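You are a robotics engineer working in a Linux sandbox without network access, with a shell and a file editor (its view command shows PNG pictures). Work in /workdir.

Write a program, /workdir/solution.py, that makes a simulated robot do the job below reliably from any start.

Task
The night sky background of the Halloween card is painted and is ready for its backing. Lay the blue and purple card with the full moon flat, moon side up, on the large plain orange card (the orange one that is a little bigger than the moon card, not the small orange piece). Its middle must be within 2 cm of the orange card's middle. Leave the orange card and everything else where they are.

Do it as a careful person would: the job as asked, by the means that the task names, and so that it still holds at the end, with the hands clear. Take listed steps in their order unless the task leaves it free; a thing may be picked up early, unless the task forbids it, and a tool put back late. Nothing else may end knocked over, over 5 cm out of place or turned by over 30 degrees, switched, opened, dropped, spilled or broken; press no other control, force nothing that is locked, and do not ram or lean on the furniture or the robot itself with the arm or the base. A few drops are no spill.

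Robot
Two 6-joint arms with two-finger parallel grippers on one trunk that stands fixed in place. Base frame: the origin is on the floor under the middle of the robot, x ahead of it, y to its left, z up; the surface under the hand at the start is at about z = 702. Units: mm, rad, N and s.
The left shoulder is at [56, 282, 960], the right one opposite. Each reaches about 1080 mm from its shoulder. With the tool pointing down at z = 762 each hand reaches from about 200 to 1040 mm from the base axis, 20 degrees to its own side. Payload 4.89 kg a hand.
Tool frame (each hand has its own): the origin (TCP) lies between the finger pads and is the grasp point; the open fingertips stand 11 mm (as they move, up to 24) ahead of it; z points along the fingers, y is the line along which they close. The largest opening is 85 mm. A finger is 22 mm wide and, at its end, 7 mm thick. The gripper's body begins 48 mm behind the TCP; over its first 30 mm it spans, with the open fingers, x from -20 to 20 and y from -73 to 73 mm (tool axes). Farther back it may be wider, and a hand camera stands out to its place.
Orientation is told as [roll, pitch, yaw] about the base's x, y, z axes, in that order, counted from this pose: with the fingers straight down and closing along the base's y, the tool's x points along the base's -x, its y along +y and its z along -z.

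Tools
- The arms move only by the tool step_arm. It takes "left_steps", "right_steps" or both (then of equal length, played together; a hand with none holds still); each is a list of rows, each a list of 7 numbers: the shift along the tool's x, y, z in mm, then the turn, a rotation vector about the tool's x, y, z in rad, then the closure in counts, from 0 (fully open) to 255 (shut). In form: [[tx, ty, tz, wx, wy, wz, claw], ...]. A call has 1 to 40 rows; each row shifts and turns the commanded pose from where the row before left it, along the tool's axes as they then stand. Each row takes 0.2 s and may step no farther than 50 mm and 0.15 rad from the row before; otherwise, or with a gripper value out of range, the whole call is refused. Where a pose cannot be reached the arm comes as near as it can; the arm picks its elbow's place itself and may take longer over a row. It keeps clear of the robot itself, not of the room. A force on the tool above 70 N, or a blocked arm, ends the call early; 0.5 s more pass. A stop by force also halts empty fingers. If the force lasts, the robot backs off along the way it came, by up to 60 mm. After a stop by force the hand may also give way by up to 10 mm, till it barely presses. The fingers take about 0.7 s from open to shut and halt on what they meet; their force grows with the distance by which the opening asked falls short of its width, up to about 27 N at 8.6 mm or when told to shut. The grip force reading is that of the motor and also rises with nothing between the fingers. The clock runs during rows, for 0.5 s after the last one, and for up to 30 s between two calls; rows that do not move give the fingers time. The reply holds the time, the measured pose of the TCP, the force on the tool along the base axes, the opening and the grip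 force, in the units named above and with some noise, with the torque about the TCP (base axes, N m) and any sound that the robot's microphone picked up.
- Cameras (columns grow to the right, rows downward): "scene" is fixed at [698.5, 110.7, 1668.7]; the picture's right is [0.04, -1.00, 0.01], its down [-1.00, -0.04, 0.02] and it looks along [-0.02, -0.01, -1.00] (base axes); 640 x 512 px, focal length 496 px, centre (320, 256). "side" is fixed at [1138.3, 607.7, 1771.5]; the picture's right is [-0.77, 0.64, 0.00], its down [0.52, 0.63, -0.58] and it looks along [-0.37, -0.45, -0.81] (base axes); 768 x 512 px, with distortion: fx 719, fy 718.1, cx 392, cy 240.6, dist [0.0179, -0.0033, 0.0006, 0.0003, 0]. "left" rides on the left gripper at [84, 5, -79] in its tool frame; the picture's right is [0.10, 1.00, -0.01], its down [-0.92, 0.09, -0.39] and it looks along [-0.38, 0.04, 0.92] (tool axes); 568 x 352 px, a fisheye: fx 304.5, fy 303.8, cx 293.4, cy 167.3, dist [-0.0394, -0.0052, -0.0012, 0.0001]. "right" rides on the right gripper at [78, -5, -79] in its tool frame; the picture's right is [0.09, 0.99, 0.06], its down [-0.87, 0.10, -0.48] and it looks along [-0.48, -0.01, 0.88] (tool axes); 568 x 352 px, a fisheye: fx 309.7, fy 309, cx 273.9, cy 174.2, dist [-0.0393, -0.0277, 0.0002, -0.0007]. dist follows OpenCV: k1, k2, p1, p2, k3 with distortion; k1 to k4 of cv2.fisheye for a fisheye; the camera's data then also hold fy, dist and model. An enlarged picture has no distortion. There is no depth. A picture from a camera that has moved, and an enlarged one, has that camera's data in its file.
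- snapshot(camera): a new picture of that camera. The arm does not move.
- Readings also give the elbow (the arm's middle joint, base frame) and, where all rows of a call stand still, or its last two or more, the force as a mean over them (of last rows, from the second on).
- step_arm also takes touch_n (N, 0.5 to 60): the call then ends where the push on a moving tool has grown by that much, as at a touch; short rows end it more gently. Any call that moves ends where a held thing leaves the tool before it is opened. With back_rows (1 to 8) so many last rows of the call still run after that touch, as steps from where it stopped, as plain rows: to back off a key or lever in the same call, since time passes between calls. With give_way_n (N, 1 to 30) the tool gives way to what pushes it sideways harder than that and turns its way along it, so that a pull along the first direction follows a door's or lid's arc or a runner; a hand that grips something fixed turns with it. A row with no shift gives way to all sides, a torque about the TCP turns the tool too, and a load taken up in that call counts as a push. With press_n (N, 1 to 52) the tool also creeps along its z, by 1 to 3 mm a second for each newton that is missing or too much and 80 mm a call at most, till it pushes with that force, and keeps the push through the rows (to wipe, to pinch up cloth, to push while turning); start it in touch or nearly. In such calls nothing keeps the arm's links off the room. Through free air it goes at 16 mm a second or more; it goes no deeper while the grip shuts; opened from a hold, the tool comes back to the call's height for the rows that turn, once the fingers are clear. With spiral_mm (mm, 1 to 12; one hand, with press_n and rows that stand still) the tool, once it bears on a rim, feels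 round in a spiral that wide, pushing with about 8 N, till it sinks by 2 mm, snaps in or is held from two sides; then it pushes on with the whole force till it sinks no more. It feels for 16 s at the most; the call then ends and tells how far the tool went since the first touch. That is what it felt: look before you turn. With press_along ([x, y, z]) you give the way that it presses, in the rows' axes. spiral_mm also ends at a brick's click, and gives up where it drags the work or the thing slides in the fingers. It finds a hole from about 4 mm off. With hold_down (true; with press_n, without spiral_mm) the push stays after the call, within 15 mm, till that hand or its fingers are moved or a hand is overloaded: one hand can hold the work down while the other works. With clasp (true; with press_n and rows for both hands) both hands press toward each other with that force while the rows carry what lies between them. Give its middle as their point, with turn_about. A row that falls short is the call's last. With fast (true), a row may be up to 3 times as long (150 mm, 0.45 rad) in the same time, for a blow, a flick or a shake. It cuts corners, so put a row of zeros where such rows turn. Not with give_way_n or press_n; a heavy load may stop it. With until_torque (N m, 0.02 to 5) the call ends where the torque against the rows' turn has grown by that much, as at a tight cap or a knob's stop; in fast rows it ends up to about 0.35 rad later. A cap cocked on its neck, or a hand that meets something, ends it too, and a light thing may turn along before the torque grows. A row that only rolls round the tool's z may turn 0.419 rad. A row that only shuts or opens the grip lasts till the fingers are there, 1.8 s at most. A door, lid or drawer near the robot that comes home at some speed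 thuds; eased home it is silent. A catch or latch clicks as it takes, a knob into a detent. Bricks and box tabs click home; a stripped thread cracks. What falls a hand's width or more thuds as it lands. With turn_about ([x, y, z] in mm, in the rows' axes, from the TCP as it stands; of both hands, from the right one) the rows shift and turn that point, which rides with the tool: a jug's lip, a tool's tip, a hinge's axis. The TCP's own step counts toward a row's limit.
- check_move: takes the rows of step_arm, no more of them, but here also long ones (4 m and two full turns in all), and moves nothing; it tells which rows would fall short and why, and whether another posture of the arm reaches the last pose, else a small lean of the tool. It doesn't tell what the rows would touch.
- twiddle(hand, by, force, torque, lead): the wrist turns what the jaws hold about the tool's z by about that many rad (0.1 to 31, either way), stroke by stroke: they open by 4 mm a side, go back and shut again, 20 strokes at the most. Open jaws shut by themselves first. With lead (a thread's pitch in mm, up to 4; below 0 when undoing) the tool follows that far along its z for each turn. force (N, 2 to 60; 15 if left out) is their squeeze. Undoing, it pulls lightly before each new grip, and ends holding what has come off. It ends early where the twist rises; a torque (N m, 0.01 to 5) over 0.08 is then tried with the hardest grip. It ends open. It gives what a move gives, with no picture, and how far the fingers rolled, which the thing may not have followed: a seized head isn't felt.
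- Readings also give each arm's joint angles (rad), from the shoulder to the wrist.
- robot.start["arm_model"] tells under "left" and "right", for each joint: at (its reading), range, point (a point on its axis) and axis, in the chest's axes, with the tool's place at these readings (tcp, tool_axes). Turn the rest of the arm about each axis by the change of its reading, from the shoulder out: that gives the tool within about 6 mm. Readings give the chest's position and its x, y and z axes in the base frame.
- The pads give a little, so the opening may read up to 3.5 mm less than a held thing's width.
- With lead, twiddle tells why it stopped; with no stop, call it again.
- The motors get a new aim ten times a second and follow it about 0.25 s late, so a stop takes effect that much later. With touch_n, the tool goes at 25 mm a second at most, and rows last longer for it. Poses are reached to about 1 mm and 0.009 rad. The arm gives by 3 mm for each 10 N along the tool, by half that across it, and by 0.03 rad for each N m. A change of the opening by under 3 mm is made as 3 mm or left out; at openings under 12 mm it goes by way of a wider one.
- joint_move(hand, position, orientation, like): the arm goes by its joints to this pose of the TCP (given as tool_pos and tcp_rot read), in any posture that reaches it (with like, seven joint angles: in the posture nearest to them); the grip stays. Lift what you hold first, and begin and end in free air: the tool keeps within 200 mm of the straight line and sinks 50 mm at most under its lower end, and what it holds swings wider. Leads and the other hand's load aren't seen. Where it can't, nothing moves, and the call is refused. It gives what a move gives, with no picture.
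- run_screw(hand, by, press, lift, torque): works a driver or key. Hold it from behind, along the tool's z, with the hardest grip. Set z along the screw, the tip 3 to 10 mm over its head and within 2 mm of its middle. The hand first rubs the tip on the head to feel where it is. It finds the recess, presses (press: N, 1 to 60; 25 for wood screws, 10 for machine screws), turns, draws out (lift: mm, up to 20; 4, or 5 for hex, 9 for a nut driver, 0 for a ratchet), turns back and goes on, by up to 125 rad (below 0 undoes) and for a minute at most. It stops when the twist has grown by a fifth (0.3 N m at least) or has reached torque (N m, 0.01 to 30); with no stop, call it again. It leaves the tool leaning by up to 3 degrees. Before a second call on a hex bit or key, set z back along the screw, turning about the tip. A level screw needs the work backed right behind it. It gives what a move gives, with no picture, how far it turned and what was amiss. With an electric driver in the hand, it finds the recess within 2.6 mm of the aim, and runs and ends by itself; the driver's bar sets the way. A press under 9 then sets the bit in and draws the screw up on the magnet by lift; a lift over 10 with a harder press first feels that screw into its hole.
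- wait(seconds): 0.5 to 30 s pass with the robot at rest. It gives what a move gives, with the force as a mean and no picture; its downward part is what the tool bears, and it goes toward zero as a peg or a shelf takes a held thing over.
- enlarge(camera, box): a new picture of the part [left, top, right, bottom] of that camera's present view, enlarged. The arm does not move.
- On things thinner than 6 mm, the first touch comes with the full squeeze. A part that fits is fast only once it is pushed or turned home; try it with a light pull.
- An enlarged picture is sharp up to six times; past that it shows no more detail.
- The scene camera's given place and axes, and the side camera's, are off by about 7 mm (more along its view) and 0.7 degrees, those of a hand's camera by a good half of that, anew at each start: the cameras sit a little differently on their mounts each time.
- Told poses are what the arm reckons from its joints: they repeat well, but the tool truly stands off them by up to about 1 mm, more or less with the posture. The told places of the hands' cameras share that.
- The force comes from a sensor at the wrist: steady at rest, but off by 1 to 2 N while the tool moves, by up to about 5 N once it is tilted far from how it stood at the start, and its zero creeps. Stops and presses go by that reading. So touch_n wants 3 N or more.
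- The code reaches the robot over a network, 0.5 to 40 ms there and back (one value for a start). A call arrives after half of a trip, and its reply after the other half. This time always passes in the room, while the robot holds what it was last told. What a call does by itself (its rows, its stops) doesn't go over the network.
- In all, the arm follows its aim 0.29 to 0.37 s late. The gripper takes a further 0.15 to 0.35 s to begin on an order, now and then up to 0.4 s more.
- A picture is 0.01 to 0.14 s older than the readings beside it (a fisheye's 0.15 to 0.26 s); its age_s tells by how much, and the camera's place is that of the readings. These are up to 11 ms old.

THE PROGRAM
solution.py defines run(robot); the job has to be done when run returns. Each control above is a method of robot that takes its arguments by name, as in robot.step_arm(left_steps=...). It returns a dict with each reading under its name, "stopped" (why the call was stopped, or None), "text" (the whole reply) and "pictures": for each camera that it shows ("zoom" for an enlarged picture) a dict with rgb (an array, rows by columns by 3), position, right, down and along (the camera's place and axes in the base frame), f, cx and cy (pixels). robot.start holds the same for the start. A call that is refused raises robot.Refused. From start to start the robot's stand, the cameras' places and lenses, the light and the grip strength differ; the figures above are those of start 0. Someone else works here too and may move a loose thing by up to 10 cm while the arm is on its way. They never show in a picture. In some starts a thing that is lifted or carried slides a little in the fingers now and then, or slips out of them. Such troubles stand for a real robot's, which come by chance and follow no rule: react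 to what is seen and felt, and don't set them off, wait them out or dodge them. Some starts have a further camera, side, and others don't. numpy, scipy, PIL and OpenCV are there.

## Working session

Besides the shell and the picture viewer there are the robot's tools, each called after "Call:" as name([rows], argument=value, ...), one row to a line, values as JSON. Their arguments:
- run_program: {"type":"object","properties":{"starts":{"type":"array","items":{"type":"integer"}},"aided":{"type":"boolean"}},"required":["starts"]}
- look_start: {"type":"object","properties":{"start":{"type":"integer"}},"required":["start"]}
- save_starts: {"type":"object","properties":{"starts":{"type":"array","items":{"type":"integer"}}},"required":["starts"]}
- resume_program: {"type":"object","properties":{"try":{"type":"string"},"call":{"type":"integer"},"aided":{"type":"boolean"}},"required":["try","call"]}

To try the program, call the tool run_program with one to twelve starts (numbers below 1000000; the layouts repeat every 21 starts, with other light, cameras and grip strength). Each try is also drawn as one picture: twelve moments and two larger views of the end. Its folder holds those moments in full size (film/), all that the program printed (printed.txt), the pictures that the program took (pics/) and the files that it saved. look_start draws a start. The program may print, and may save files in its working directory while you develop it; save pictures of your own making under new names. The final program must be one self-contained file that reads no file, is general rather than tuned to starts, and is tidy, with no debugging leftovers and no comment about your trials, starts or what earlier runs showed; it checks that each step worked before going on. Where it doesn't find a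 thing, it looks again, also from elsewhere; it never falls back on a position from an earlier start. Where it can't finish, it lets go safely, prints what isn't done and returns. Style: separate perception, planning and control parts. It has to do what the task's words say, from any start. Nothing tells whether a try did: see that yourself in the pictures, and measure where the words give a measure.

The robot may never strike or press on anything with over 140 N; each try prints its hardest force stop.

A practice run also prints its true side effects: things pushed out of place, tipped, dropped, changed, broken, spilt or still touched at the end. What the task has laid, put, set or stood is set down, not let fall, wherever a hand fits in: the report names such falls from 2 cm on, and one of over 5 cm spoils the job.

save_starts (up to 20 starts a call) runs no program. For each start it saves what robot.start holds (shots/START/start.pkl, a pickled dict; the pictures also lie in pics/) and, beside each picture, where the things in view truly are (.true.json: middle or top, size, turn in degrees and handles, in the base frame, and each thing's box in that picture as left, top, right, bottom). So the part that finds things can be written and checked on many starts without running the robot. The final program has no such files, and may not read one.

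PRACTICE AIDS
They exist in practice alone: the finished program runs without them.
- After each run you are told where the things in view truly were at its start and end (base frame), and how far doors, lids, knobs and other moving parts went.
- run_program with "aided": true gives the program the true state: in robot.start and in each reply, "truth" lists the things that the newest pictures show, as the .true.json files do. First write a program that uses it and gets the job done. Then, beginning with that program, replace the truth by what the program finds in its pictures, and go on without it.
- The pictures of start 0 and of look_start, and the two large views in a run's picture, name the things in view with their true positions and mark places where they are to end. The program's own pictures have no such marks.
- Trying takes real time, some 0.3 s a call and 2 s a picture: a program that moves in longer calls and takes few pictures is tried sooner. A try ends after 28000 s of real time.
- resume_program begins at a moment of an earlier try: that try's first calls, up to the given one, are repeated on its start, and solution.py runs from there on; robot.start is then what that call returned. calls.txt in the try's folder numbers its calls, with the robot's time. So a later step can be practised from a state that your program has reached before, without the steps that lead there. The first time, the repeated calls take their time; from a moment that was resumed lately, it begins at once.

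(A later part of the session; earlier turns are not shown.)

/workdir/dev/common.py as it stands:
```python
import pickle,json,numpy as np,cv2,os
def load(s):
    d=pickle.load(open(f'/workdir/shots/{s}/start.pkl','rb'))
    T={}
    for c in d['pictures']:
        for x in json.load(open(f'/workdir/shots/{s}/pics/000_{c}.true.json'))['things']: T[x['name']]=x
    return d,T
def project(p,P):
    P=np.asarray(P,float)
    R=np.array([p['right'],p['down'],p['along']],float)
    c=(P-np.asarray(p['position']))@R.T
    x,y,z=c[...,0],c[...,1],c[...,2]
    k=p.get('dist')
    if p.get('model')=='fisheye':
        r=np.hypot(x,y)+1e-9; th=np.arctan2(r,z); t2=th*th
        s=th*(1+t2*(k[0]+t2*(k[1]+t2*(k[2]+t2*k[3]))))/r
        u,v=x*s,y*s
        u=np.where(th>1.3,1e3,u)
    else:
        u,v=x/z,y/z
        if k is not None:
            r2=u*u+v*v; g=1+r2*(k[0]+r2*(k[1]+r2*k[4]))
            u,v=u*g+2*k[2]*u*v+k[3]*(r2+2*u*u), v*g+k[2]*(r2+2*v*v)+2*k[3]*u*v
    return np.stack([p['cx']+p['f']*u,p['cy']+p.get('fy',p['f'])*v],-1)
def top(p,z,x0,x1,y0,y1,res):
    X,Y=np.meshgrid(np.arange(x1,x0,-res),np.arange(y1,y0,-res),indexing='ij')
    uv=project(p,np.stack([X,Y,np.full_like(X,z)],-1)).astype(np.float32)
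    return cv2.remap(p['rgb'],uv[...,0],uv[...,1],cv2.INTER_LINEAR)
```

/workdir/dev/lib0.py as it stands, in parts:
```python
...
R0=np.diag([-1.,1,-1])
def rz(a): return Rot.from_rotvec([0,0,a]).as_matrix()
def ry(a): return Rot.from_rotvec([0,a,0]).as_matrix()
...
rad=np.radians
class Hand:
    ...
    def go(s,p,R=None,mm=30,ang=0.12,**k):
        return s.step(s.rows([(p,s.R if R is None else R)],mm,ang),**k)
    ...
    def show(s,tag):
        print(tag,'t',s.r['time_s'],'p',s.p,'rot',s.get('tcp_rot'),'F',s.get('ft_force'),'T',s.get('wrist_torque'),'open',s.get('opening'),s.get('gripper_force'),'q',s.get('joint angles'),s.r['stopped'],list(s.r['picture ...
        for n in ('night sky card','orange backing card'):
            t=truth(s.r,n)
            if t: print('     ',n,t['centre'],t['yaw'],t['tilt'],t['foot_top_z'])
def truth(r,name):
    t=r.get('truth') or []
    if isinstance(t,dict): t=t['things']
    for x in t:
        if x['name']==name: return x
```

```bash
cd /workdir; cat runs/003_start0/printed.txt | cut -c1-260 | head -120; ls -R runs/003_start0; cat runs/003_start0/calls.txt
```

```text
59.99999999999999
above t 3.5 p [935.1 228.7 769.2] rot [ 0.    -0.259  0.002] F [-0.4  0.1  0. ] T [-0.02 -0.01 -0.01] open 52.4 0.0 q [0.07  1.096 0.    0.942 2.297 1.59  0.07 ] None []
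      night sky card [956.0, 228.0, 708.0] 150.0 0 [707.0, 708.0]
      orange backing card [640.0, -33.0, 702.0] -97.0 0 [702.0, 702.0]
time_s: 3.5
left_tool_pos: [935.1, 228.7, 769.2]
left_tcp_rot: [0.0, -0.259, 0.002]
left_ft_force: [-0.4, 0.1, 0.0]
left_wrist_torque: [-0.02, -0.01, -0.01]
left_opening: 52.4
left_gripper_force: 0.0
left_joint angles: [0.07, 1.096, 0.0, 0.942, 2.297, 1.59, 0.07]
left_elbow: [437.1, 385.7, 1154.1]
right_tool_pos: [687.0, -267.5, 929.1]
right_tcp_rot: [0.0, 0.0, 0.0]
right_ft_force: [0.3, 0.3, -0.1]
right_wrist_torque: [0.0, 0.03, 0.0]
right_opening: 85.2
right_gripper_force: 0.1
right_joint angles: [0.03, 0.436, 0.0, 1.593, 2.03, 1.571, 0.03]
right_elbow: [240.1, -407.9, 1345.0]
left joints allow a turn about the tool's z of: [2.967, -2.967]
chest position: [-0.0, 0.1, 960.2]
chest axes: [[1.0, -0.0001, 0.0], [0.0001, 1.0, -0.0001], [0.0, 0.0001, 1.0]]
above t 4.3 p [935.1 227.6 769.7] rot [ 0.002 -0.262  0.002] F [-0.3 -0.2 -0.3] T [ 0.01 -0.03  0.  ] open 52.4 0.0 q [0.072 1.096 0.    0.942 2.299 1.592 0.072] None []
      night sky card [956.0, 228.0, 708.0] 150.0 0 [707.0, 708.0]
      orange backing card [640.0, -33.0, 702.0] -97.0 0 [702.0, 702.0]
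touch t 8.1 p [935.4 227.4 729.9] rot [ 0.002 -0.262 -0.007] F [-0.8  0.2  2.1] T [-0.06 -0.01 -0.01] open 52.4 0.3 q [0.072 1.152 0.    0.941 2.353 1.588 0.063] stopped in row 16 (left hand): the force on the tool changed by as much as was asked; the commande
      night sky card [956.0, 228.0, 708.0] 150.0 0 [707.0, 708.0]
      orange backing card [640.0, -33.0, 702.0] -97.0 0 [702.0, 702.0]
time_s: 8.1
left_tool_pos: [935.4, 227.4, 729.9]
left_tcp_rot: [0.002, -0.262, -0.007]
left_ft_force: [-0.8, 0.2, 2.1]
left_wrist_torque: [-0.06, -0.01, -0.01]
left_opening: 52.4
left_gripper_force: 0.3
left_joint angles: [0.072, 1.152, 0.0, 0.941, 2.353, 1.588, 0.063]
left_elbow: [447.0, 384.9, 1133.0]
right_tool_pos: [686.9, -267.5, 929.2]
right_tcp_rot: [0.0, 0.0, 0.0]
right_ft_force: [0.2, 0.1, -0.1]
right_wrist_torque: [0.01, 0.01, 0.01]
right_opening: 85.2
right_gripper_force: 0.0
right_joint angles: [0.03, 0.436, 0.0, 1.593, 2.03, 1.571, 0.03]
right_elbow: [240.1, -407.9, 1345.0]
left joints allow a turn about the tool's z of: [2.967, -2.967]
chest position: [-0.0, 0.1, 960.2]
chest axes: [[1.0, 0.0, 0.0], [0.0, 1.0, 0.0], [0.0, 0.0, 1.0]]
stopped in row 16 (left hand): the force on the tool changed by as much as was asked; the commanded pose now lies on the row's line, as far along as the tool got
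press t 9.8 p [935.7 227.3 729.5] rot [ 0.002 -0.263 -0.007] F [-1.1 -0.3  6.7] T [0.06 0.04 0.01] open 52.4 0.3 q [0.072 1.152 0.    0.941 2.356 1.588 0.063] None []
      night sky card [956.0, 228.0, 708.0] 150.0 0 [707.0, 708.0]
      orange backing card [640.0, -33.0, 702.0] -97.0 0 [702.0, 702.0]
time_s: 9.8
left_tool_pos: [935.7, 227.3, 729.5]
left_tcp_rot: [0.002, -0.263, -0.007]
left_ft_force: [-1.1, -0.3, 6.7]
left_mean force: [-1.0, -0.12, 5.43]
left_wrist_torque: [0.06, 0.04, 0.01]
left_opening: 52.4
left_gripper_force: 0.3
left_joint angles: [0.072, 1.152, 0.0, 0.941, 2.356, 1.588, 0.063]
left_elbow: [447.0, 384.9, 1133.0]
right_tool_pos: [686.7, -267.5, 929.3]
right_tcp_rot: [0.0, 0.0, 0.0]
right_ft_force: [0.2, 0.1, 0.0]
right_mean force: [0.24, 0.17, 0.05]
right_wrist_torque: [0.01, 0.02, 0.01]
right_opening: 85.2
right_gripper_force: 0.0
right_joint angles: [0.03, 0.436, 0.0, 1.593, 2.03, 1.571, 0.03]
right_elbow: [240.1, -407.9, 1345.0]
left joints allow a turn about the tool's z of: [2.967, -2.967]
chest position: [-0.2, 0.1, 960.2]
chest axes: [[1.0, 0.0, 0.0002], [0.0, 1.0, 0.0], [-0.0002, 0.0, 1.0]]
drag t 11.4 p [896.1 227.6 729.4] rot [ 0.001 -0.265 -0.007] F [0.9 0.  4.5] T [0.05 0.05 0.02] open 52.4 0.5 q [0.075 1.061 0.    1.136 2.464 1.59  0.066] None []
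      night sky card [917.0, 228.0, 708.0] 150.0 0 [707.0, 708.0]
      orange backing card [640.0, -33.0, 702.0] -97.0 0 [702.0, 702.0]
time_s: 11.4
left_tool_pos: [896.1, 227.6, 729.4]
left_tcp_rot: [0.001, -0.265, -0.007]
left_ft_force: [0.9, 0.0, 4.5]
left_wrist_torque: [0.05, 0.05, 0.02]
left_opening: 52.4
left_gripper_force: 0.5
left_joint angles: [0.075, 1.061, 0.0, 1.136, 2.464, 1.59, 0.066]
left_elbow: [429.9, 385.0, 1167.0]
right_tool_pos: [686.8, -267.5, 929.2]
right_tcp_rot: [0.0, 0.0, 0.0]
right_ft_force: [0.4, 0.3, 0.1]
right_wrist_torque: [-0.03, 0.05, 0.0]
right_opening: 85.2
right_gripper_force: 0.1
right_joint angles: [0.03, 0.436, 0.0, 1.593, 2.03, 1.571, 0.03]
right_elbow: [240.1, -407.9, 1345.0]
left joints allow a turn about the tool's z of: [2.967, -2.967]
chest position: [-0.1, 0.1, 960.2]
chest axes: [[1.0, 0.0, 0.0001], [0.0, 1.0, 0.0], [-0.0001, 0.0, 1.0]]
dragturn t 13.4 p [845.7 227.3 729.6] rot [-0.002 -0.272 -0.304] F [ 1.  -0.3  4.9] T [0.01 0.04 0.01] open 52.4 1.0 q [ 0.054  0.962  0.     1.36   2.585  1.503 -0.243] None []
      night sky card [866.0, 222.0, 708.0] 133.0 0 [707.0, 708.0]
      orange backing card [640.0, -33.0, 702.0] -97.0 0 [702.0, 702.0]
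turn t 15.4 p [845.9 227.  729.4] rot [ 0.002 -0.269 -0.6  ] F [ 0.2 -0.6  5.7] T [0.01 0.08 0.05] open 52.4 1.3 q [ 0.031  0.963  0.     1.342  2.532  1.428 -0.553] None []
      night sky card [864.0, 216.0, 708.0] 117.0 0 [707.0, 708.0]
      orange backing card [640.0, -33.0, 702.0] -97.0 0 [702.0, 702.0]
drag t 17.3 p [815.9 227.5 729.2] rot [ 0.002 -0.27  -0.602] F [ 0.8 -0.4  5.1] T [-0.01  0.    0.01] open 52.4 0.6 q [ 0.031  0.911  0.     1.456  2.599  1.428 -0.553] None []
      night sky card [834.0, 217.0, 708.0] 117.0 0 [707.0, 708.0]
      orange backing card [640.0, -33.0, 702.0] -97.0 0 [702.0, 702.0]
drag t 19.7 p [786.3 228.1 729.4] rot [ 0.002 -0.272 -0.602] F [0.9 0.3 4.8] T [ 0.12 -0.08 -0.02] open 50.4 1.5 q [ 0.031  0.864  0.     1.564  2.66   1.426 -0.553] None []
      night sky card [804.0, 216.0, 707.0] 116.0 4 [702.0, 713.0]
      orange backing card [640.0, -33.0, 702.0] -97.0 0 [702.0, 702.0]
drag t 21.5 p [756.  227.8 729.3] rot [ 0.004 -0.274 -0.604] F [ 1.9 -0.2  5.5] T [ 0.12 -0.03 -0.03] open 50.4 1.0 q [ 0.033  0.82   0.     1.667  2.721  1.426 -0.553] None []
      night sky card [775.0, 216.0, 707.0] 118.0 4 [702.0, 713.0]
      orange backing card [640.0, -33.0, 702.0] -97.0 0 [702.0, 702.0]
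drag t 23.4 p [726.3 228.7 729. ] rot [ 0.005 -0.27  -0.604] F [ 1.5 -0.6  6. ] T [ 0.13 -0.06 -0.04] open 50.4 0.9 q [ 0.035  0.778  0.     1.761  2.772  1.431 -0.553] None []
      night sky card [746.0, 217.0, 707.0] 119.0 4 [702.0, 712.0]
      orange backing card [640.0, -33.0, 702.0] -97.0 0 [702.0, 702.0]
drag t 25.2 p [696.2 229.1 729.1] rot [ 0.003 -0.269 -0.604] F [1.8 0.3 4.6] T [ 0.15 -0.04 -0.01] open 50.4 1.4 q [ 0.035  0.74   0.     1.855  2.824  1.431 -0.552] None []
      night sky card [717.0, 218.0, 707.0] 121.0 4 [702.0, 712.0]
      orange backing card [640.0, -33.0, 702.0] -97.0 0 [702.0, 702.0]
runs/003_start0:
calls.txt
film
film.png
pics
printed.txt
solution.py

runs/003_start0/film:
00_0s.png
01_0s.png
02_8s.png
03_8s.png
04_13s.png
05_13s.png
06_20s.png
07_20s.png
08_25s.png
09_25s.png
10_27s.png
11_27s.png

runs/003_start0/pics:
000_left.json
000_left.png
000_right.json
000_right.png
000_scene.json
000_scene.png
000_side.json
000_side.png
1 3.5 s step_arm
2 4.3 s step_arm
3 8.1 s step_arm
4 9.8 s step_arm
5 11.4 s step_arm
6 13.4 s step_arm
7 15.4 s step_arm
8 17.3 s step_arm
9 19.7 s step_arm
10 21.5 s step_arm
11 23.4 s step_arm
12 25.2 s step_arm
13 26.6 s step_arm
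```

View /workdir/runs/003_start0/film.png

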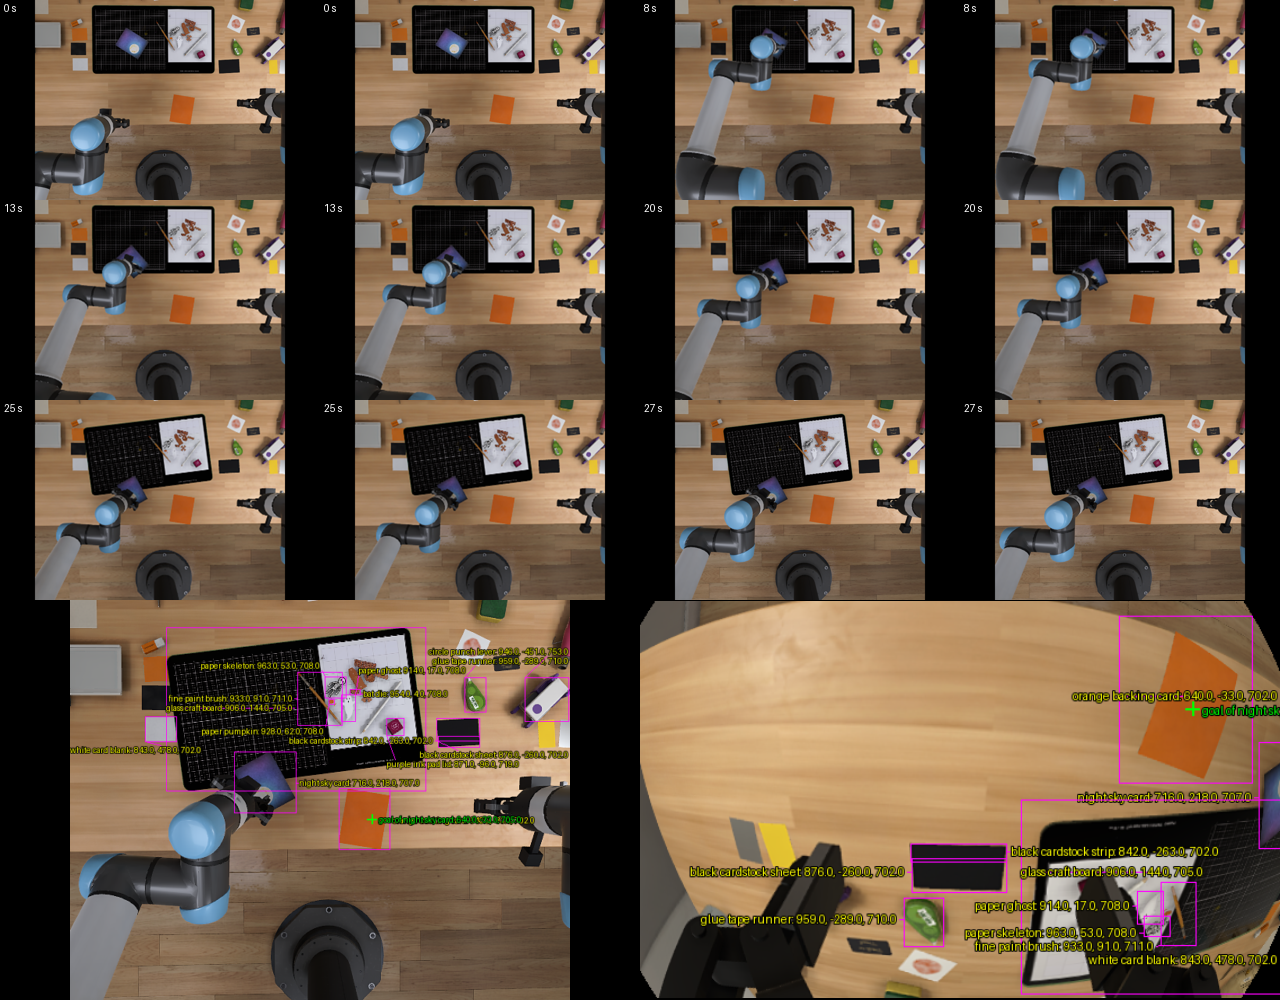

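```bash
cd /workdir/dev; cat > t2.py <<'E'
from common import *
ims=[]
for s in (19,17,23,6):
    d,T=load(s)
    p=d['pictures']['scene']
    im=top(p,797.,-200.,400.,-700.,700.,2.)[...,::-1].copy()
    im=(255*(im/255.)**0.5).astype(np.uint8)
    for x in range(-200,400,50): cv2.line(im,(300,(400-x)//2),(330 if x%100 else 360,(400-x)//2),(0,255,0)); cv2.putText(im,str(x),(365,(400-x)//2+4),0,0.4,(0,255,0))
    ims.append(im)
cv2.imwrite('t2.png',np.vstack([np.hstack(ims[:2]),np.hstack(ims[2:])]))
E
python3 t2.py; grep -h -o '"name": "glass craft board"[^}]*' ../shots/*/pics/*.true.json | sort | uniq | head -30
```

```text
"name": "glass craft board", "centre": [895.0, 159.0, 791.0], "size": [595.0, 330.0, 6.0], "yaw": -84.0, "tilt": 0, "foot_top_z": [788.0, 794.0], "box": [17, 227, 479, 522]
"name": "glass craft board", "centre": [895.0, 159.0, 791.0], "size": [595.0, 330.0, 6.0], "yaw": -84.0, "tilt": 0, "foot_top_z": [788.0, 794.0], "box": [20, 183, 353, 345]
"name": "glass craft board", "centre": [895.0, 159.0, 791.0], "size": [595.0, 330.0, 6.0], "yaw": -84.0, "tilt": 0, "foot_top_z": [788.0, 794.0], "box": [267, 187, 566, 364]
"name": "glass craft board", "centre": [895.0, 159.0, 791.0], "size": [595.0, 330.0, 6.0], "yaw": -84.0, "tilt": 0, "foot_top_z": [788.0, 794.0], "box": [361, 152, 623, 512]
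```

View /workdir/dev/t2.png

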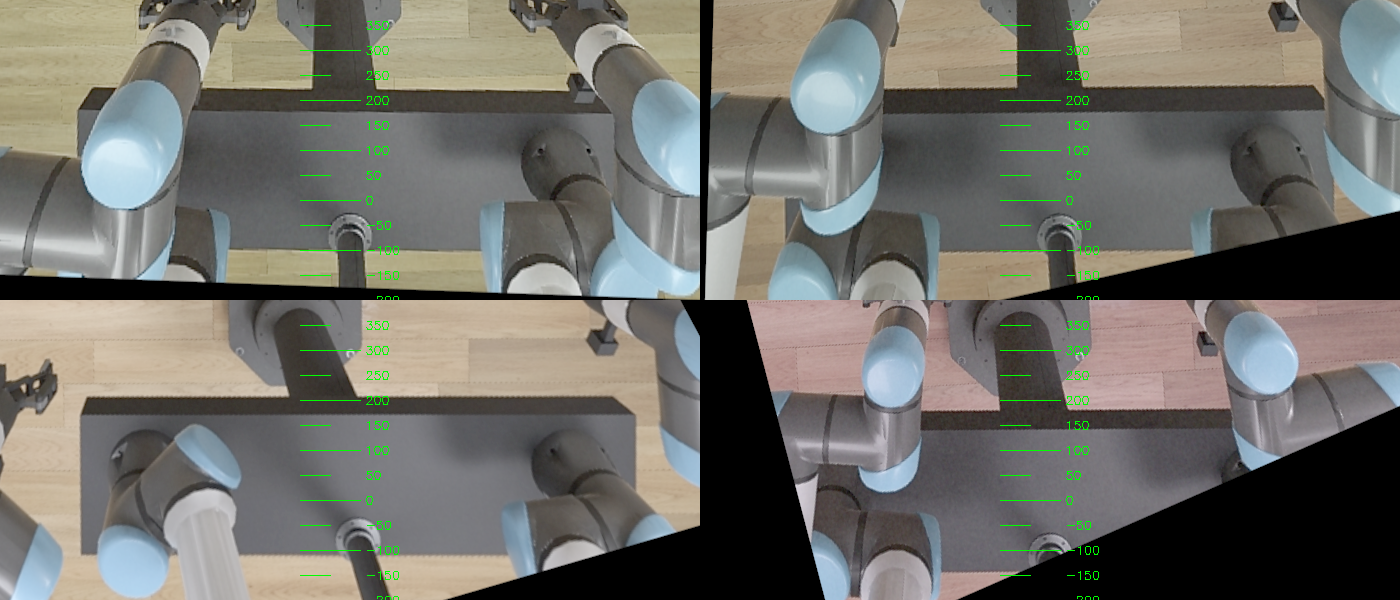

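```bash
cd /workdir; sed -i "s/,s.r\['stopped'\],list(s.r\['pictures'\]))/,(s.r['stopped'] or '')[:60])/" dev/lib0.py; cat > dev/e2.py <<'E'
def pose(tip,yaw,tilt):
    R=rz(yaw)@ry(-tilt)@R0
    return np.array(tip)-R@[11*np.sign(tilt),0,21],R
def touch(L,tip,yaw,tilt,f):
    p,R=pose(tip,yaw,tilt)
    L.go(p+[0,0,12],R); L.go(p+[0,0,6],R)
    L.go(p+[0,0,-10],R,mm=1,touch_n=f); L.show('touch')
def run(robot):
    L=Hand(robot,'left')
    m=truth(robot.start,'night sky card'); o=truth(robot.start,'orange backing card')
    c=np.array(m['centre']); oc=np.array(o['centre'])
    L.claw=100
    F=2.0
    L.go(*pose(c+[0,0,60],0,rad(15)))
    c=np.array(truth(L.r,'night sky card')['centre'])
    touch(L,c,0,rad(15),3)
    down=list(map(float,L.R.T@[0,0,-1]))
    L.go(L.p+[-70,0,0],mm=8,press_n=F,press_along=down); L.show('drag')
    L.go(L.p+[0,0,20]); L.show('up')
    m=truth(L.r,'night sky card');c=np.array(m['centre']); yaw=rad((m['yaw']+180)%180-90)
    touch(L,c,yaw,0,3)
    L.go(L.p,R0,ang=0.08,press_n=F); L.show('turn')
    for i in range(9):
        L.go(L.p+[-20,0,0],R0,mm=3,press_n=F); L.show('drag')
    c=np.array(truth(L.r,'night sky card')['centre'])
    d=(oc-c)*[1,1,0]
    for i in range(6):
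        L.go(L.p+d/6,R0,mm=6,press_n=F); L.show('toorange')
    L.go(L.p+[0,0,100]); L.show('up')
E
cat dev/lib0.py dev/e2.py > solution.py
```

```text
(no output)
```

Call:
run_program(starts=[0,7,9], aided=true)

```text
start 0: the program ran to its end; ended at 56 s after 27 calls; force stops 0; side effects: backing card was pushed out of place; backing card hangs over the edge; picture: runs/004_start0/film.png
truly, at the start (base frame, mm): night sky card middle [956.0, 228.0, 708.0], turned 150.0 degrees; orange backing card middle [640.0, -33.0, 702.0], turned -97.0 degrees; black cardstock strip middle [842.0, -263.0, 702.0], its own corners [[827.0, -211.0, 702.0], [837.0, -316.0, 702.0], [859.0, -314.0, 702.0], [844.0, -210.0, 702.0]], 100% lying open; black cardstock sheet middle [876.0, -260.0, 702.0], its own corners [[844.0, -210.0, 702.0], [859.0, -314.0, 702.0], [904.0, -310.0, 702.0], [894.0, -205.0, 702.0]], 100% lying open; purple ink pad lid middle [915.0, -113.0, 719.0], turned -61.0 degrees; glue tape runner middle [959.0, -289.0, 710.0], turned 31.0 degrees; purple ink pad middle [915.0, -113.0, 713.0], turned -61.0 degrees; punch ram middle [933.0, -439.0, 733.0], slid to -0.0 (shut 0.0, open 8.0); circle punch lever middle [946.0, -451.0, 753.0], turned to -0.0 degrees (shut 0.0, open 7.0); yellow card strip middle [872.0, -487.0, 702.0], turned -84.0 degrees; white card blank middle [843.0, 478.0, 702.0], turned -87.0 degrees; circle punch middle [946.0, -452.0, 731.0], turned -134.0 degrees; white pencil middle [965.0, -85.0, 711.0], turned 138.0 degrees; silver card strip middle [875.0, -541.0, 702.0], turned -91.0 degrees; crossbones die middle [996.0, -52.0, 708.0], turned -87.0 degrees; black card blank middle [918.0, 489.0,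 702.0], turned -88.0 degrees
truly, at the end (base frame, mm): night sky card middle [843.0, 222.0, 708.0], turned 162.0 degrees; orange backing card middle [602.0, -75.0, 702.0], turned -96.0 degrees; black cardstock strip middle [842.0, -263.0, 702.0], its own corners [[827.0, -211.0, 702.0], [837.0, -316.0, 702.0], [859.0, -314.0, 702.0], [844.0, -210.0, 702.0]], 100% lying open; black cardstock sheet middle [876.0, -260.0, 702.0], its own corners [[844.0, -210.0, 702.0], [859.0, -314.0, 702.0], [904.0, -310.0, 702.0], [894.0, -205.0, 702.0]], 100% lying open; purple ink pad lid middle [914.0, -113.0, 719.0], turned -61.0 degrees; glue tape runner middle [959.0, -289.0, 710.0], turned 31.0 degrees; purple ink pad middle [914.0, -113.0, 713.0], turned -61.0 degrees; punch ram middle [933.0, -439.0, 733.0], slid to -0.0 (shut 0.0, open 8.0); circle punch lever middle [946.0, -451.0, 753.0], turned to -0.0 degrees (shut 0.0, open 7.0); yellow card strip middle [872.0, -487.0, 702.0], turned -84.0 degrees; circle punch middle [946.0, -452.0, 731.0], turned -134.0 degrees; white pencil middle [964.0, -85.0, 711.0], turned 138.0 degrees; silver card strip middle [875.0, -541.0, 702.0], turned -91.0 degrees; paper ghost middle [970.0, -6.0, 708.0], turned -87.0 degrees; crossbones die middle [994.0, -51.0, 708.0], turned -87.0 degrees; powdered greeting tag middle [1046.0, -375.0, 702.0], turned -81.0 degrees
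truly, parts that move: punch ram slides from 0 (shut) to 8 (open) mm: -0 at the start, -0 to -0 on the way, -0 at the end; circle punch lever turns from 0 (shut) to 7 (open) degrees: -0 at the start, -0 to -0 on the way, -0 at the end
.0, 708.0] 150.0 0 [707.0, 708.0]
      orange backing card [640.0, -33.0, 702.0] -97.0 0 [702.0, 702.0]
drag t 37.9 p [804.1 235.8 727.6] rot [ 0.    -0.002 -0.002] F [0.2 0.  0.5] T [-0.05  0.03 -0.01] open 52.4 0.5 q [0.066 0.944 0.    1.285 2.231 1.571 0.065] 
      night sky card [883.0, 236.0, 708.0] 150.0 0 [707.0, 708.0]
      orange backing card [640.0, -33.0, 702.0] -97.0 0 [702.0, 702.0]
toorange t 40.7 p [763.5 191.  722.8] rot [ 0.    -0.002 -0.002] F [ 0.5 -0.4  0.2] T [0.06 0.07 0.  ] open 52.4 0.2 q [0.133 0.901 0.    1.393 2.295 1.573 0.131] 
      night sky card [843.0, 222.0, 708.0] 162.0 0 [707.0, 708.0]
      orange backing card [640.0, -33.0, 702.0] -97.0 0 [702.0, 702.0]
toorange t 43.5 p [722.7 146.1 722. ] rot [ 0.002  0.004 -0.002] F [1.3 1.3 2.8] T [0.02 0.06 0.02] open 52.4 0.1 q [0.204 0.864 0.    1.473 2.334 1.573 0.202] 
      night sky card [843.0, 222.0, 708.0] 162.0 0 [707.0, 708.0]
      orange backing card [640.0, -33.0, 702.0] -97.0 0 [702.0, 702.0]
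toorange t 46.4 p [682.7 101.1 721.8] rot [0.001 0.002 0.009] F [1.1 1.5 2.3] T [-0.03  0.07  0.03] open 52.4 0.5 q [0.281 0.833 0.    1.539 2.372 1.573 0.288] 
      night sky card [843.0, 222.0, 708.0] 162.0 0 [707.0, 708.0]
      orange backing card [640.0, -33.0, 702.0] -97.0 0 [702.0, 702.0]
toorange t 49.2 p [641.9  56.2 722.1] rot [ 0.002  0.    -0.002] F [1.7 1.2 2.4] T [-0.03  0.07  0.  ] open 52.4 0.3 q [0.363 0.812 0.    1.587 2.398 1.573 0.361] 
      night sky card [843.0, 222.0, 708.0] 162.0 0 [707.0, 708.0]
      orange backing card [640.0, -33.0, 702.0] -97.0 0 [702.0, 702.0]
toorange t 52.0 p [600.1  10.8 722.1] rot [-0.004  0.    -0.004] F [0.3 0.5 1. ] T [-0.02  0.05 -0.01] open 52.4 0.6 q [0.447 0.796 0.    1.621 2.417 1.567 0.445] 
      night sky card [843.0, 222.0, 708.0] 162.0 0 [707.0, 708.0]
      orange backing card [619.0, -56.0, 702.0] -96.0 0 [702.0, 702.0]
toorange t 54.9 p [560.1 -34.2 722.2] rot [-0.004 -0.002 -0.004] F [0.5 1.4 4.5] T [-0.03  0.02  0.  ] open 52.8 0.6 q [0.538 0.792 0.    1.628 2.424 1.569 0.534] 
      night sky card [843.0, 222.0, 708.0] 162.0 0 [707.0, 708.0]
      orange backing card [602.0, -75.0, 702.0] -96.0 0 [702.0, 703.0]
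up t 56.3 p [559.9 -34.3 821.3] rot [-0.005  0.    -0.002] F [ 0.3 -0.2 -0.1] T [ 0.02  0.06 -0.02] open 52.4 0.2 q [0.536 0.632 0.    1.597 2.232 1.567 0.534] 
      night sky card [843.0, 222.0, 708.0] 162.0 0 [707.0, 708.0]
      orange backing card [602.0, -75.0, 702.0] -96.0 0 [702.0, 702.0]

start 7: the program ran to its end; ended at 53 s after 26 calls; force stops 0; side effects: none; picture: runs/004_start7/film.png
truly, at the start (base frame, mm): night sky card middle [862.0, 269.0, 794.0], turned -37.0 degrees; orange backing card middle [581.0, 5.0, 788.0], turned -88.0 degrees; white card blank middle [741.0, 508.0, 788.0], turned -71.0 degrees; black card blank middle [806.0, 516.0, 788.0], turned -76.0 degrees; black cardstock strip middle [786.0, -228.0, 788.0], its own corners [[767.0, -178.0, 788.0], [784.0, -281.0, 788.0], [806.0, -277.0, 788.0], [784.0, -176.0, 788.0]], 100% lying open; purple ink pad lid middle [847.0, -75.0, 809.0], turned -58.0 degrees; black cardstock sheet middle [819.0, -222.0, 788.0], its own corners [[784.0, -176.0, 788.0], [806.0, -277.0, 788.0], [850.0, -270.0, 788.0], [833.0, -167.0, 788.0]], 100% lying open; purple ink pad middle [847.0, -75.0, 801.0], turned -58.0 degrees; orange card blank middle [869.0, 520.0, 788.0], turned -78.0 degrees; white pencil middle [894.0, -45.0, 797.0], turned 142.0 degrees; glass craft board middle [895.0, 159.0, 791.0], turned -84.0 degrees; clear cutting plate middle [849.0, 668.0, 829.0], turned -84.0 degrees; die cutting machine crank middle [733.0, 768.0, 915.0], turned to -0.0 degrees (shut 0.0, open 360.0); paper ghost middle [896.0, 33.0, 794.0], turned -84.0 degrees
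truly, at the end (base frame, mm): night sky card middle [620.0, 143.0, 788.0], turned -39.0 degrees; orange backing card middle [571.0, -23.0, 788.0], turned -87.0 degrees; purple ink pad lid middle [847.0, -75.0, 809.0], turned -58.0 degrees; purple ink pad middle [847.0, -75.0, 801.0], turned -58.0 degrees; black cardstock strip middle [786.0, -228.0, 788.0], its own corners [[767.0, -178.0, 788.0], [784.0, -281.0, 788.0], [806.0, -277.0, 788.0], [784.0, -176.0, 788.0]], 100% lying open; black cardstock sheet middle [819.0, -222.0, 788.0], its own corners [[784.0, -176.0, 788.0], [806.0, -277.0, 788.0], [850.0, -270.0, 788.0], [833.0, -167.0, 788.0]], 100% lying open; white pencil middle [894.0, -45.0, 797.0], turned 142.0 degrees; paper ghost middle [896.0, 33.0, 794.0], turned -84.0 degrees; paper pumpkin middle [912.0, 77.0, 794.0], turned -84.0 degrees; crossbones die middle [923.0, -10.0, 794.0], turned -84.0 degrees; fine paint brush middle [919.0, 106.0, 797.0], turned 39.0 degrees; glass craft board middle [895.0, 159.0, 791.0], turned -84.0 degrees; bat die middle [935.0, 18.0, 794.0], turned -84.0 degrees; paper skeleton middle [946.0, 66.0, 794.0], turned -84.0 degrees; tombstone die middle [955.0, 6.0, 795.0], turned -84.0 degrees; rosette die middle [966.0, -22.0, 794.0], turned -84.0 degrees
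truly, parts that move: die cutting machine crank turns from 0 (shut) to 360 (open) degrees: -0 at the start, -0 to -0 on the way, -0 at the end
678.0, 273.0, 792.0] -39.0 3 [788.0, 796.0]
      orange backing card [581.0, 5.0, 788.0] -88.0 0 [787.0, 788.0]
drag t 38.3 p [618.7 269.3 809.6] rot [0.003 0.    0.006] F [ 2.3 -1.6  3. ] T [ 0.21  0.17 -0.01] open 52.4 0.1 q [0.031 0.476 0.    1.911 2.388 1.573 0.035] 
      night sky card [660.0, 273.0, 791.0] -38.0 3 [787.0, 795.0]
      orange backing card [581.0, 5.0, 788.0] -88.0 0 [787.0, 788.0]
toorange t 40.5 p [605.  224.5 809.7] rot [-0.003  0.005  0.005] F [ 0.6 -0.3  0.7] T [0.04 0.12 0.  ] open 52.4 0.1 q [0.108 0.476 0.    1.909 2.382 1.566 0.113] 
      night sky card [650.0, 242.0, 791.0] -38.0 3 [788.0, 795.0]
      orange backing card [581.0, 5.0, 788.0] -88.0 0 [787.0, 788.0]
toorange t 42.7 p [591.5 179.9 809.1] rot [-0.002  0.002 -0.004] F [0.2 0.1 2.3] T [ 0.12 -0.07 -0.01] open 52.4 0.7 q [0.192 0.485 0.    1.897 2.381 1.569 0.188] 
      night sky card [643.0, 218.0, 791.0] -39.0 2 [788.0, 794.0]
      orange backing card [581.0, 5.0, 788.0] -88.0 0 [787.0, 788.0]
toorange t 45.0 p [578.5 135.5 807.4] rot [ 0.003 -0.003 -0.003] F [1.1 1.1 2.6] T [ 0.1   0.09 -0.03] open 52.4 1.2 q [0.276 0.503 0.    1.876 2.381 1.576 0.272] 
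      night sky card [636.0, 192.0, 788.0] -40.0 0 [787.0, 788.0]
      orange backing card [581.0, 5.0, 788.0] -88.0 0 [787.0, 788.0]
toorange t 47.2 p [565.4  90.2 807.9] rot [-0.003  0.     0.004] F [1.3 0.3 2.2] T [ 0.13  0.16 -0.01] open 52.4 0.9 q [0.353 0.522 0.    1.84  2.363 1.567 0.356] 
      night sky card [625.0, 157.0, 788.0] -39.0 0 [788.0, 788.0]
      orange backing card [581.0, 5.0, 788.0] -88.0 0 [787.0, 788.0]
toorange t 49.5 p [552.1  45.5 807.1] rot [-0.003  0.    -0.005] F [0.9 0.7 2.2] T [-0.04  0.17  0.  ] open 52.4 0.7 q [0.431 0.55  0.    1.792 2.342 1.567 0.426] 
      night sky card [620.0, 143.0, 788.0] -39.0 0 [788.0, 788.0]
      orange backing card [579.0, -3.0, 788.0] -88.0 0 [788.0, 788.0]
toorange t 51.7 p [539.4   0.7 807.7] rot [-0.002 -0.002  0.004] F [0.7 0.7 2.5] T [0.15 0.03 0.  ] open 52.4 1.2 q [0.506 0.583 0.    1.733 2.316 1.569 0.511] 
      night sky card [620.0, 143.0, 788.0] -39.0 0 [788.0, 788.0]
      orange backing card [571.0, -23.0, 788.0] -87.0 0 [788.0, 788.0]
up t 53.1 p [539.1   1.  906.6] rot [-0.004  0.     0.004] F [ 0.5 -0.5  0. ] T [ 0.08  0.06 -0.02] open 52.4 0.1 q [0.506 0.442 0.    1.651 2.094 1.569 0.51 ] 
      night sky card [620.0, 143.0, 788.0] -39.0 0 [788.0, 788.0]
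      orange backing card [571.0, -23.0, 788.0] -87.0 0 [788.0, 788.0]

start 9: the program ran to its end; ended at 54 s after 26 calls; force stops 0; side effects: backing card was pushed out of place; backing card hangs over the edge; picture: runs/004_start9/film.png
truly, at the start (base frame, mm): night sky card middle [901.0, 220.0, 862.0], turned -46.0 degrees; orange backing card middle [557.0, -49.0, 856.0], turned -100.0 degrees; white card blank middle [773.0, 506.0, 855.0], turned -100.0 degrees; black card blank middle [855.0, 496.0, 855.0], turned -88.0 degrees; black cardstock strip middle [770.0, -320.0, 855.0], its own corners [[754.0, -264.0, 855.0], [764.0, -379.0, 855.0], [788.0, -377.0, 855.0], [772.0, -262.0, 855.0]], 100% lying open; orange card blank middle [937.0, 505.0, 855.0], turned -78.0 degrees; black cardstock sheet middle [807.0, -317.0, 855.0], its own corners [[772.0, -262.0, 855.0], [788.0, -377.0, 855.0], [838.0, -372.0, 855.0], [827.0, -257.0, 855.0]], 100% lying open; purple ink pad lid middle [851.0, -156.0, 877.0], turned -62.0 degrees; die cutting machine crank middle [797.0, 792.0, 994.0], turned to 0.0 degrees (shut 0.0, open 360.0); clear cutting plate middle [916.0, 670.0, 900.0], turned -88.0 degrees; purple ink pad middle [851.0, -156.0, 869.0], turned -62.0 degrees; white pencil middle [906.0, -126.0, 866.0], turned 138.0 degrees; eraser middle [1047.0, 505.0, 862.0], turned -44.0 degrees; upper roller middle [912.0, 796.0, 923.0], turned to 0.0 degrees (shut 0.0, open 360.0); die cutting machine middle [912.0, 796.0, 948.0], turned -88.0 degrees
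truly, at the end (base frame, mm): night sky card middle [697.0, 171.0, 860.0], turned -45.0 degrees; orange backing card middle [510.0, -122.0, 856.0], turned -99.0 degrees; black cardstock strip middle [770.0, -320.0, 855.0], its own corners [[754.0, -264.0, 855.0], [764.0, -379.0, 855.0], [788.0, -377.0, 855.0], [772.0, -262.0, 855.0]], 100% lying open; black cardstock sheet middle [807.0, -317.0, 855.0], its own corners [[772.0, -262.0, 855.0], [788.0, -377.0, 855.0], [838.0, -372.0, 855.0], [827.0, -257.0, 855.0]], 100% lying open; purple ink pad lid middle [851.0, -156.0, 877.0], turned -62.0 degrees; purple ink pad middle [851.0, -156.0, 869.0], turned -62.0 degrees; white pencil middle [906.0, -126.0, 866.0], turned 138.0 degrees; paper ghost middle [914.0, -39.0, 862.0], turned -88.0 degrees; paper pumpkin middle [936.0, 8.0, 862.0], turned -88.0 degrees; crossbones die middle [940.0, -90.0, 862.0], turned -88.0 degrees; fine paint brush middle [946.0, 39.0, 865.0], turned 34.0 degrees
truly, parts that move: die cutting machine crank turns from 0 (shut) to 360 (open) degrees: 0 at the start, 0 to 0 on the way, 0 at the end; upper roller turns from 0 (shut) to 360 (open) degrees: 0 at the start, 0 to 0 on the way, 0 at the end
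55.0, 870.0]
      orange backing card [557.0, -49.0, 856.0] -100.0 0 [855.0, 856.0]
drag t 37.9 p [688.5 220.  880.4] rot [-0.002  0.    -0.002] F [ 1.7 -0.7  1. ] T [ 0.13  0.11 -0.02] open 52.4 0.5 q [0.103 0.522 0.    1.6   2.124 1.569 0.101] 
      night sky card [731.0, 220.0, 862.0] -46.0 4 [855.0, 868.0]
      orange backing card [557.0, -49.0, 856.0] -100.0 0 [855.0, 856.0]
toorange t 40.3 p [660.  175.4 879.1] rot [-0.002  0.     0.   ] F [-0.1  0.8  0. ] T [-0.08 -0.01  0.01] open 52.4 0.3 q [0.178 0.501 0.    1.641 2.142 1.569 0.178] 
      night sky card [716.0, 199.0, 861.0] -46.0 3 [855.0, 867.0]
      orange backing card [557.0, -49.0, 856.0] -100.0 0 [855.0, 856.0]
toorange t 42.7 p [630.6 130.1 878.3] rot [-0.004  0.002  0.   ] F [-0.1  0.1 -0.6] T [ 0.   -0.01 -0.01] open 52.4 0.1 q [0.258 0.485 0.    1.669 2.154 1.567 0.257] 
      night sky card [701.0, 178.0, 860.0] -45.0 3 [855.0, 865.0]
      orange backing card [557.0, -49.0, 856.0] -100.0 0 [855.0, 856.0]
toorange t 45.1 p [602.5  85.  875.9] rot [ 0.     0.    -0.002] F [1.3 0.9 2.6] T [ 0.04  0.08 -0.01] open 52.4 0.5 q [0.342 0.483 0.    1.677 2.162 1.571 0.34 ] 
      night sky card [697.0, 171.0, 860.0] -45.0 3 [855.0, 865.0]
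      orange backing card [557.0, -49.0, 856.0] -100.0 0 [855.0, 856.0]
toorange t 47.5 p [573.3  40.1 876.1] rot [-0.002  0.     0.   ] F [1.7 0.5 3.1] T [ 0.02  0.12 -0.01] open 52.4 1.1 q [0.424 0.485 0.    1.676 2.161 1.569 0.424] 
      night sky card [697.0, 171.0, 860.0] -45.0 3 [855.0, 865.0]
      orange backing card [555.0, -51.0, 856.0] -100.0 0 [855.0, 856.0]
toorange t 50.0 p [545.   -5.2 876.5] rot [0.005 0.002 0.   ] F [0.5 0.1 0.9] T [ 0.    0.1  -0.01] open 52.4 0.5 q [0.511 0.499 0.    1.649 2.145 1.574 0.513] 
      night sky card [697.0, 171.0, 860.0] -45.0 3 [855.0, 865.0]
      orange backing card [532.0, -87.0, 856.0] -100.0 0 [855.0, 856.0]
toorange t 52.4 p [516.2 -50.2 876.3] rot [-0.005 -0.002  0.   ] F [1.3 0.1 1. ] T [-0.01  0.14  0.  ] open 52.4 0.1 q [0.593 0.517 0.    1.625 2.145 1.567 0.593] 
      night sky card [697.0, 171.0, 860.0] -45.0 3 [855.0, 865.0]
      orange backing card [510.0, -122.0, 856.0] -99.0 0 [855.0, 856.0]
up t 53.8 p [515.5 -50.3 975.6] rot [ 0.    -0.003  0.   ] F [ 0.3  0.2 -0.4] T [-0.01  0.05  0.  ] open 52.4 0.0 q [0.597 0.414 0.    1.499 1.915 1.573 0.597] 
      night sky card [697.0, 171.0, 860.0] -45.0 3 [855.0, 865.0]
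      orange backing card [510.0, -122.0, 856.0] -99.0 0 [855.0, 856.0]
```

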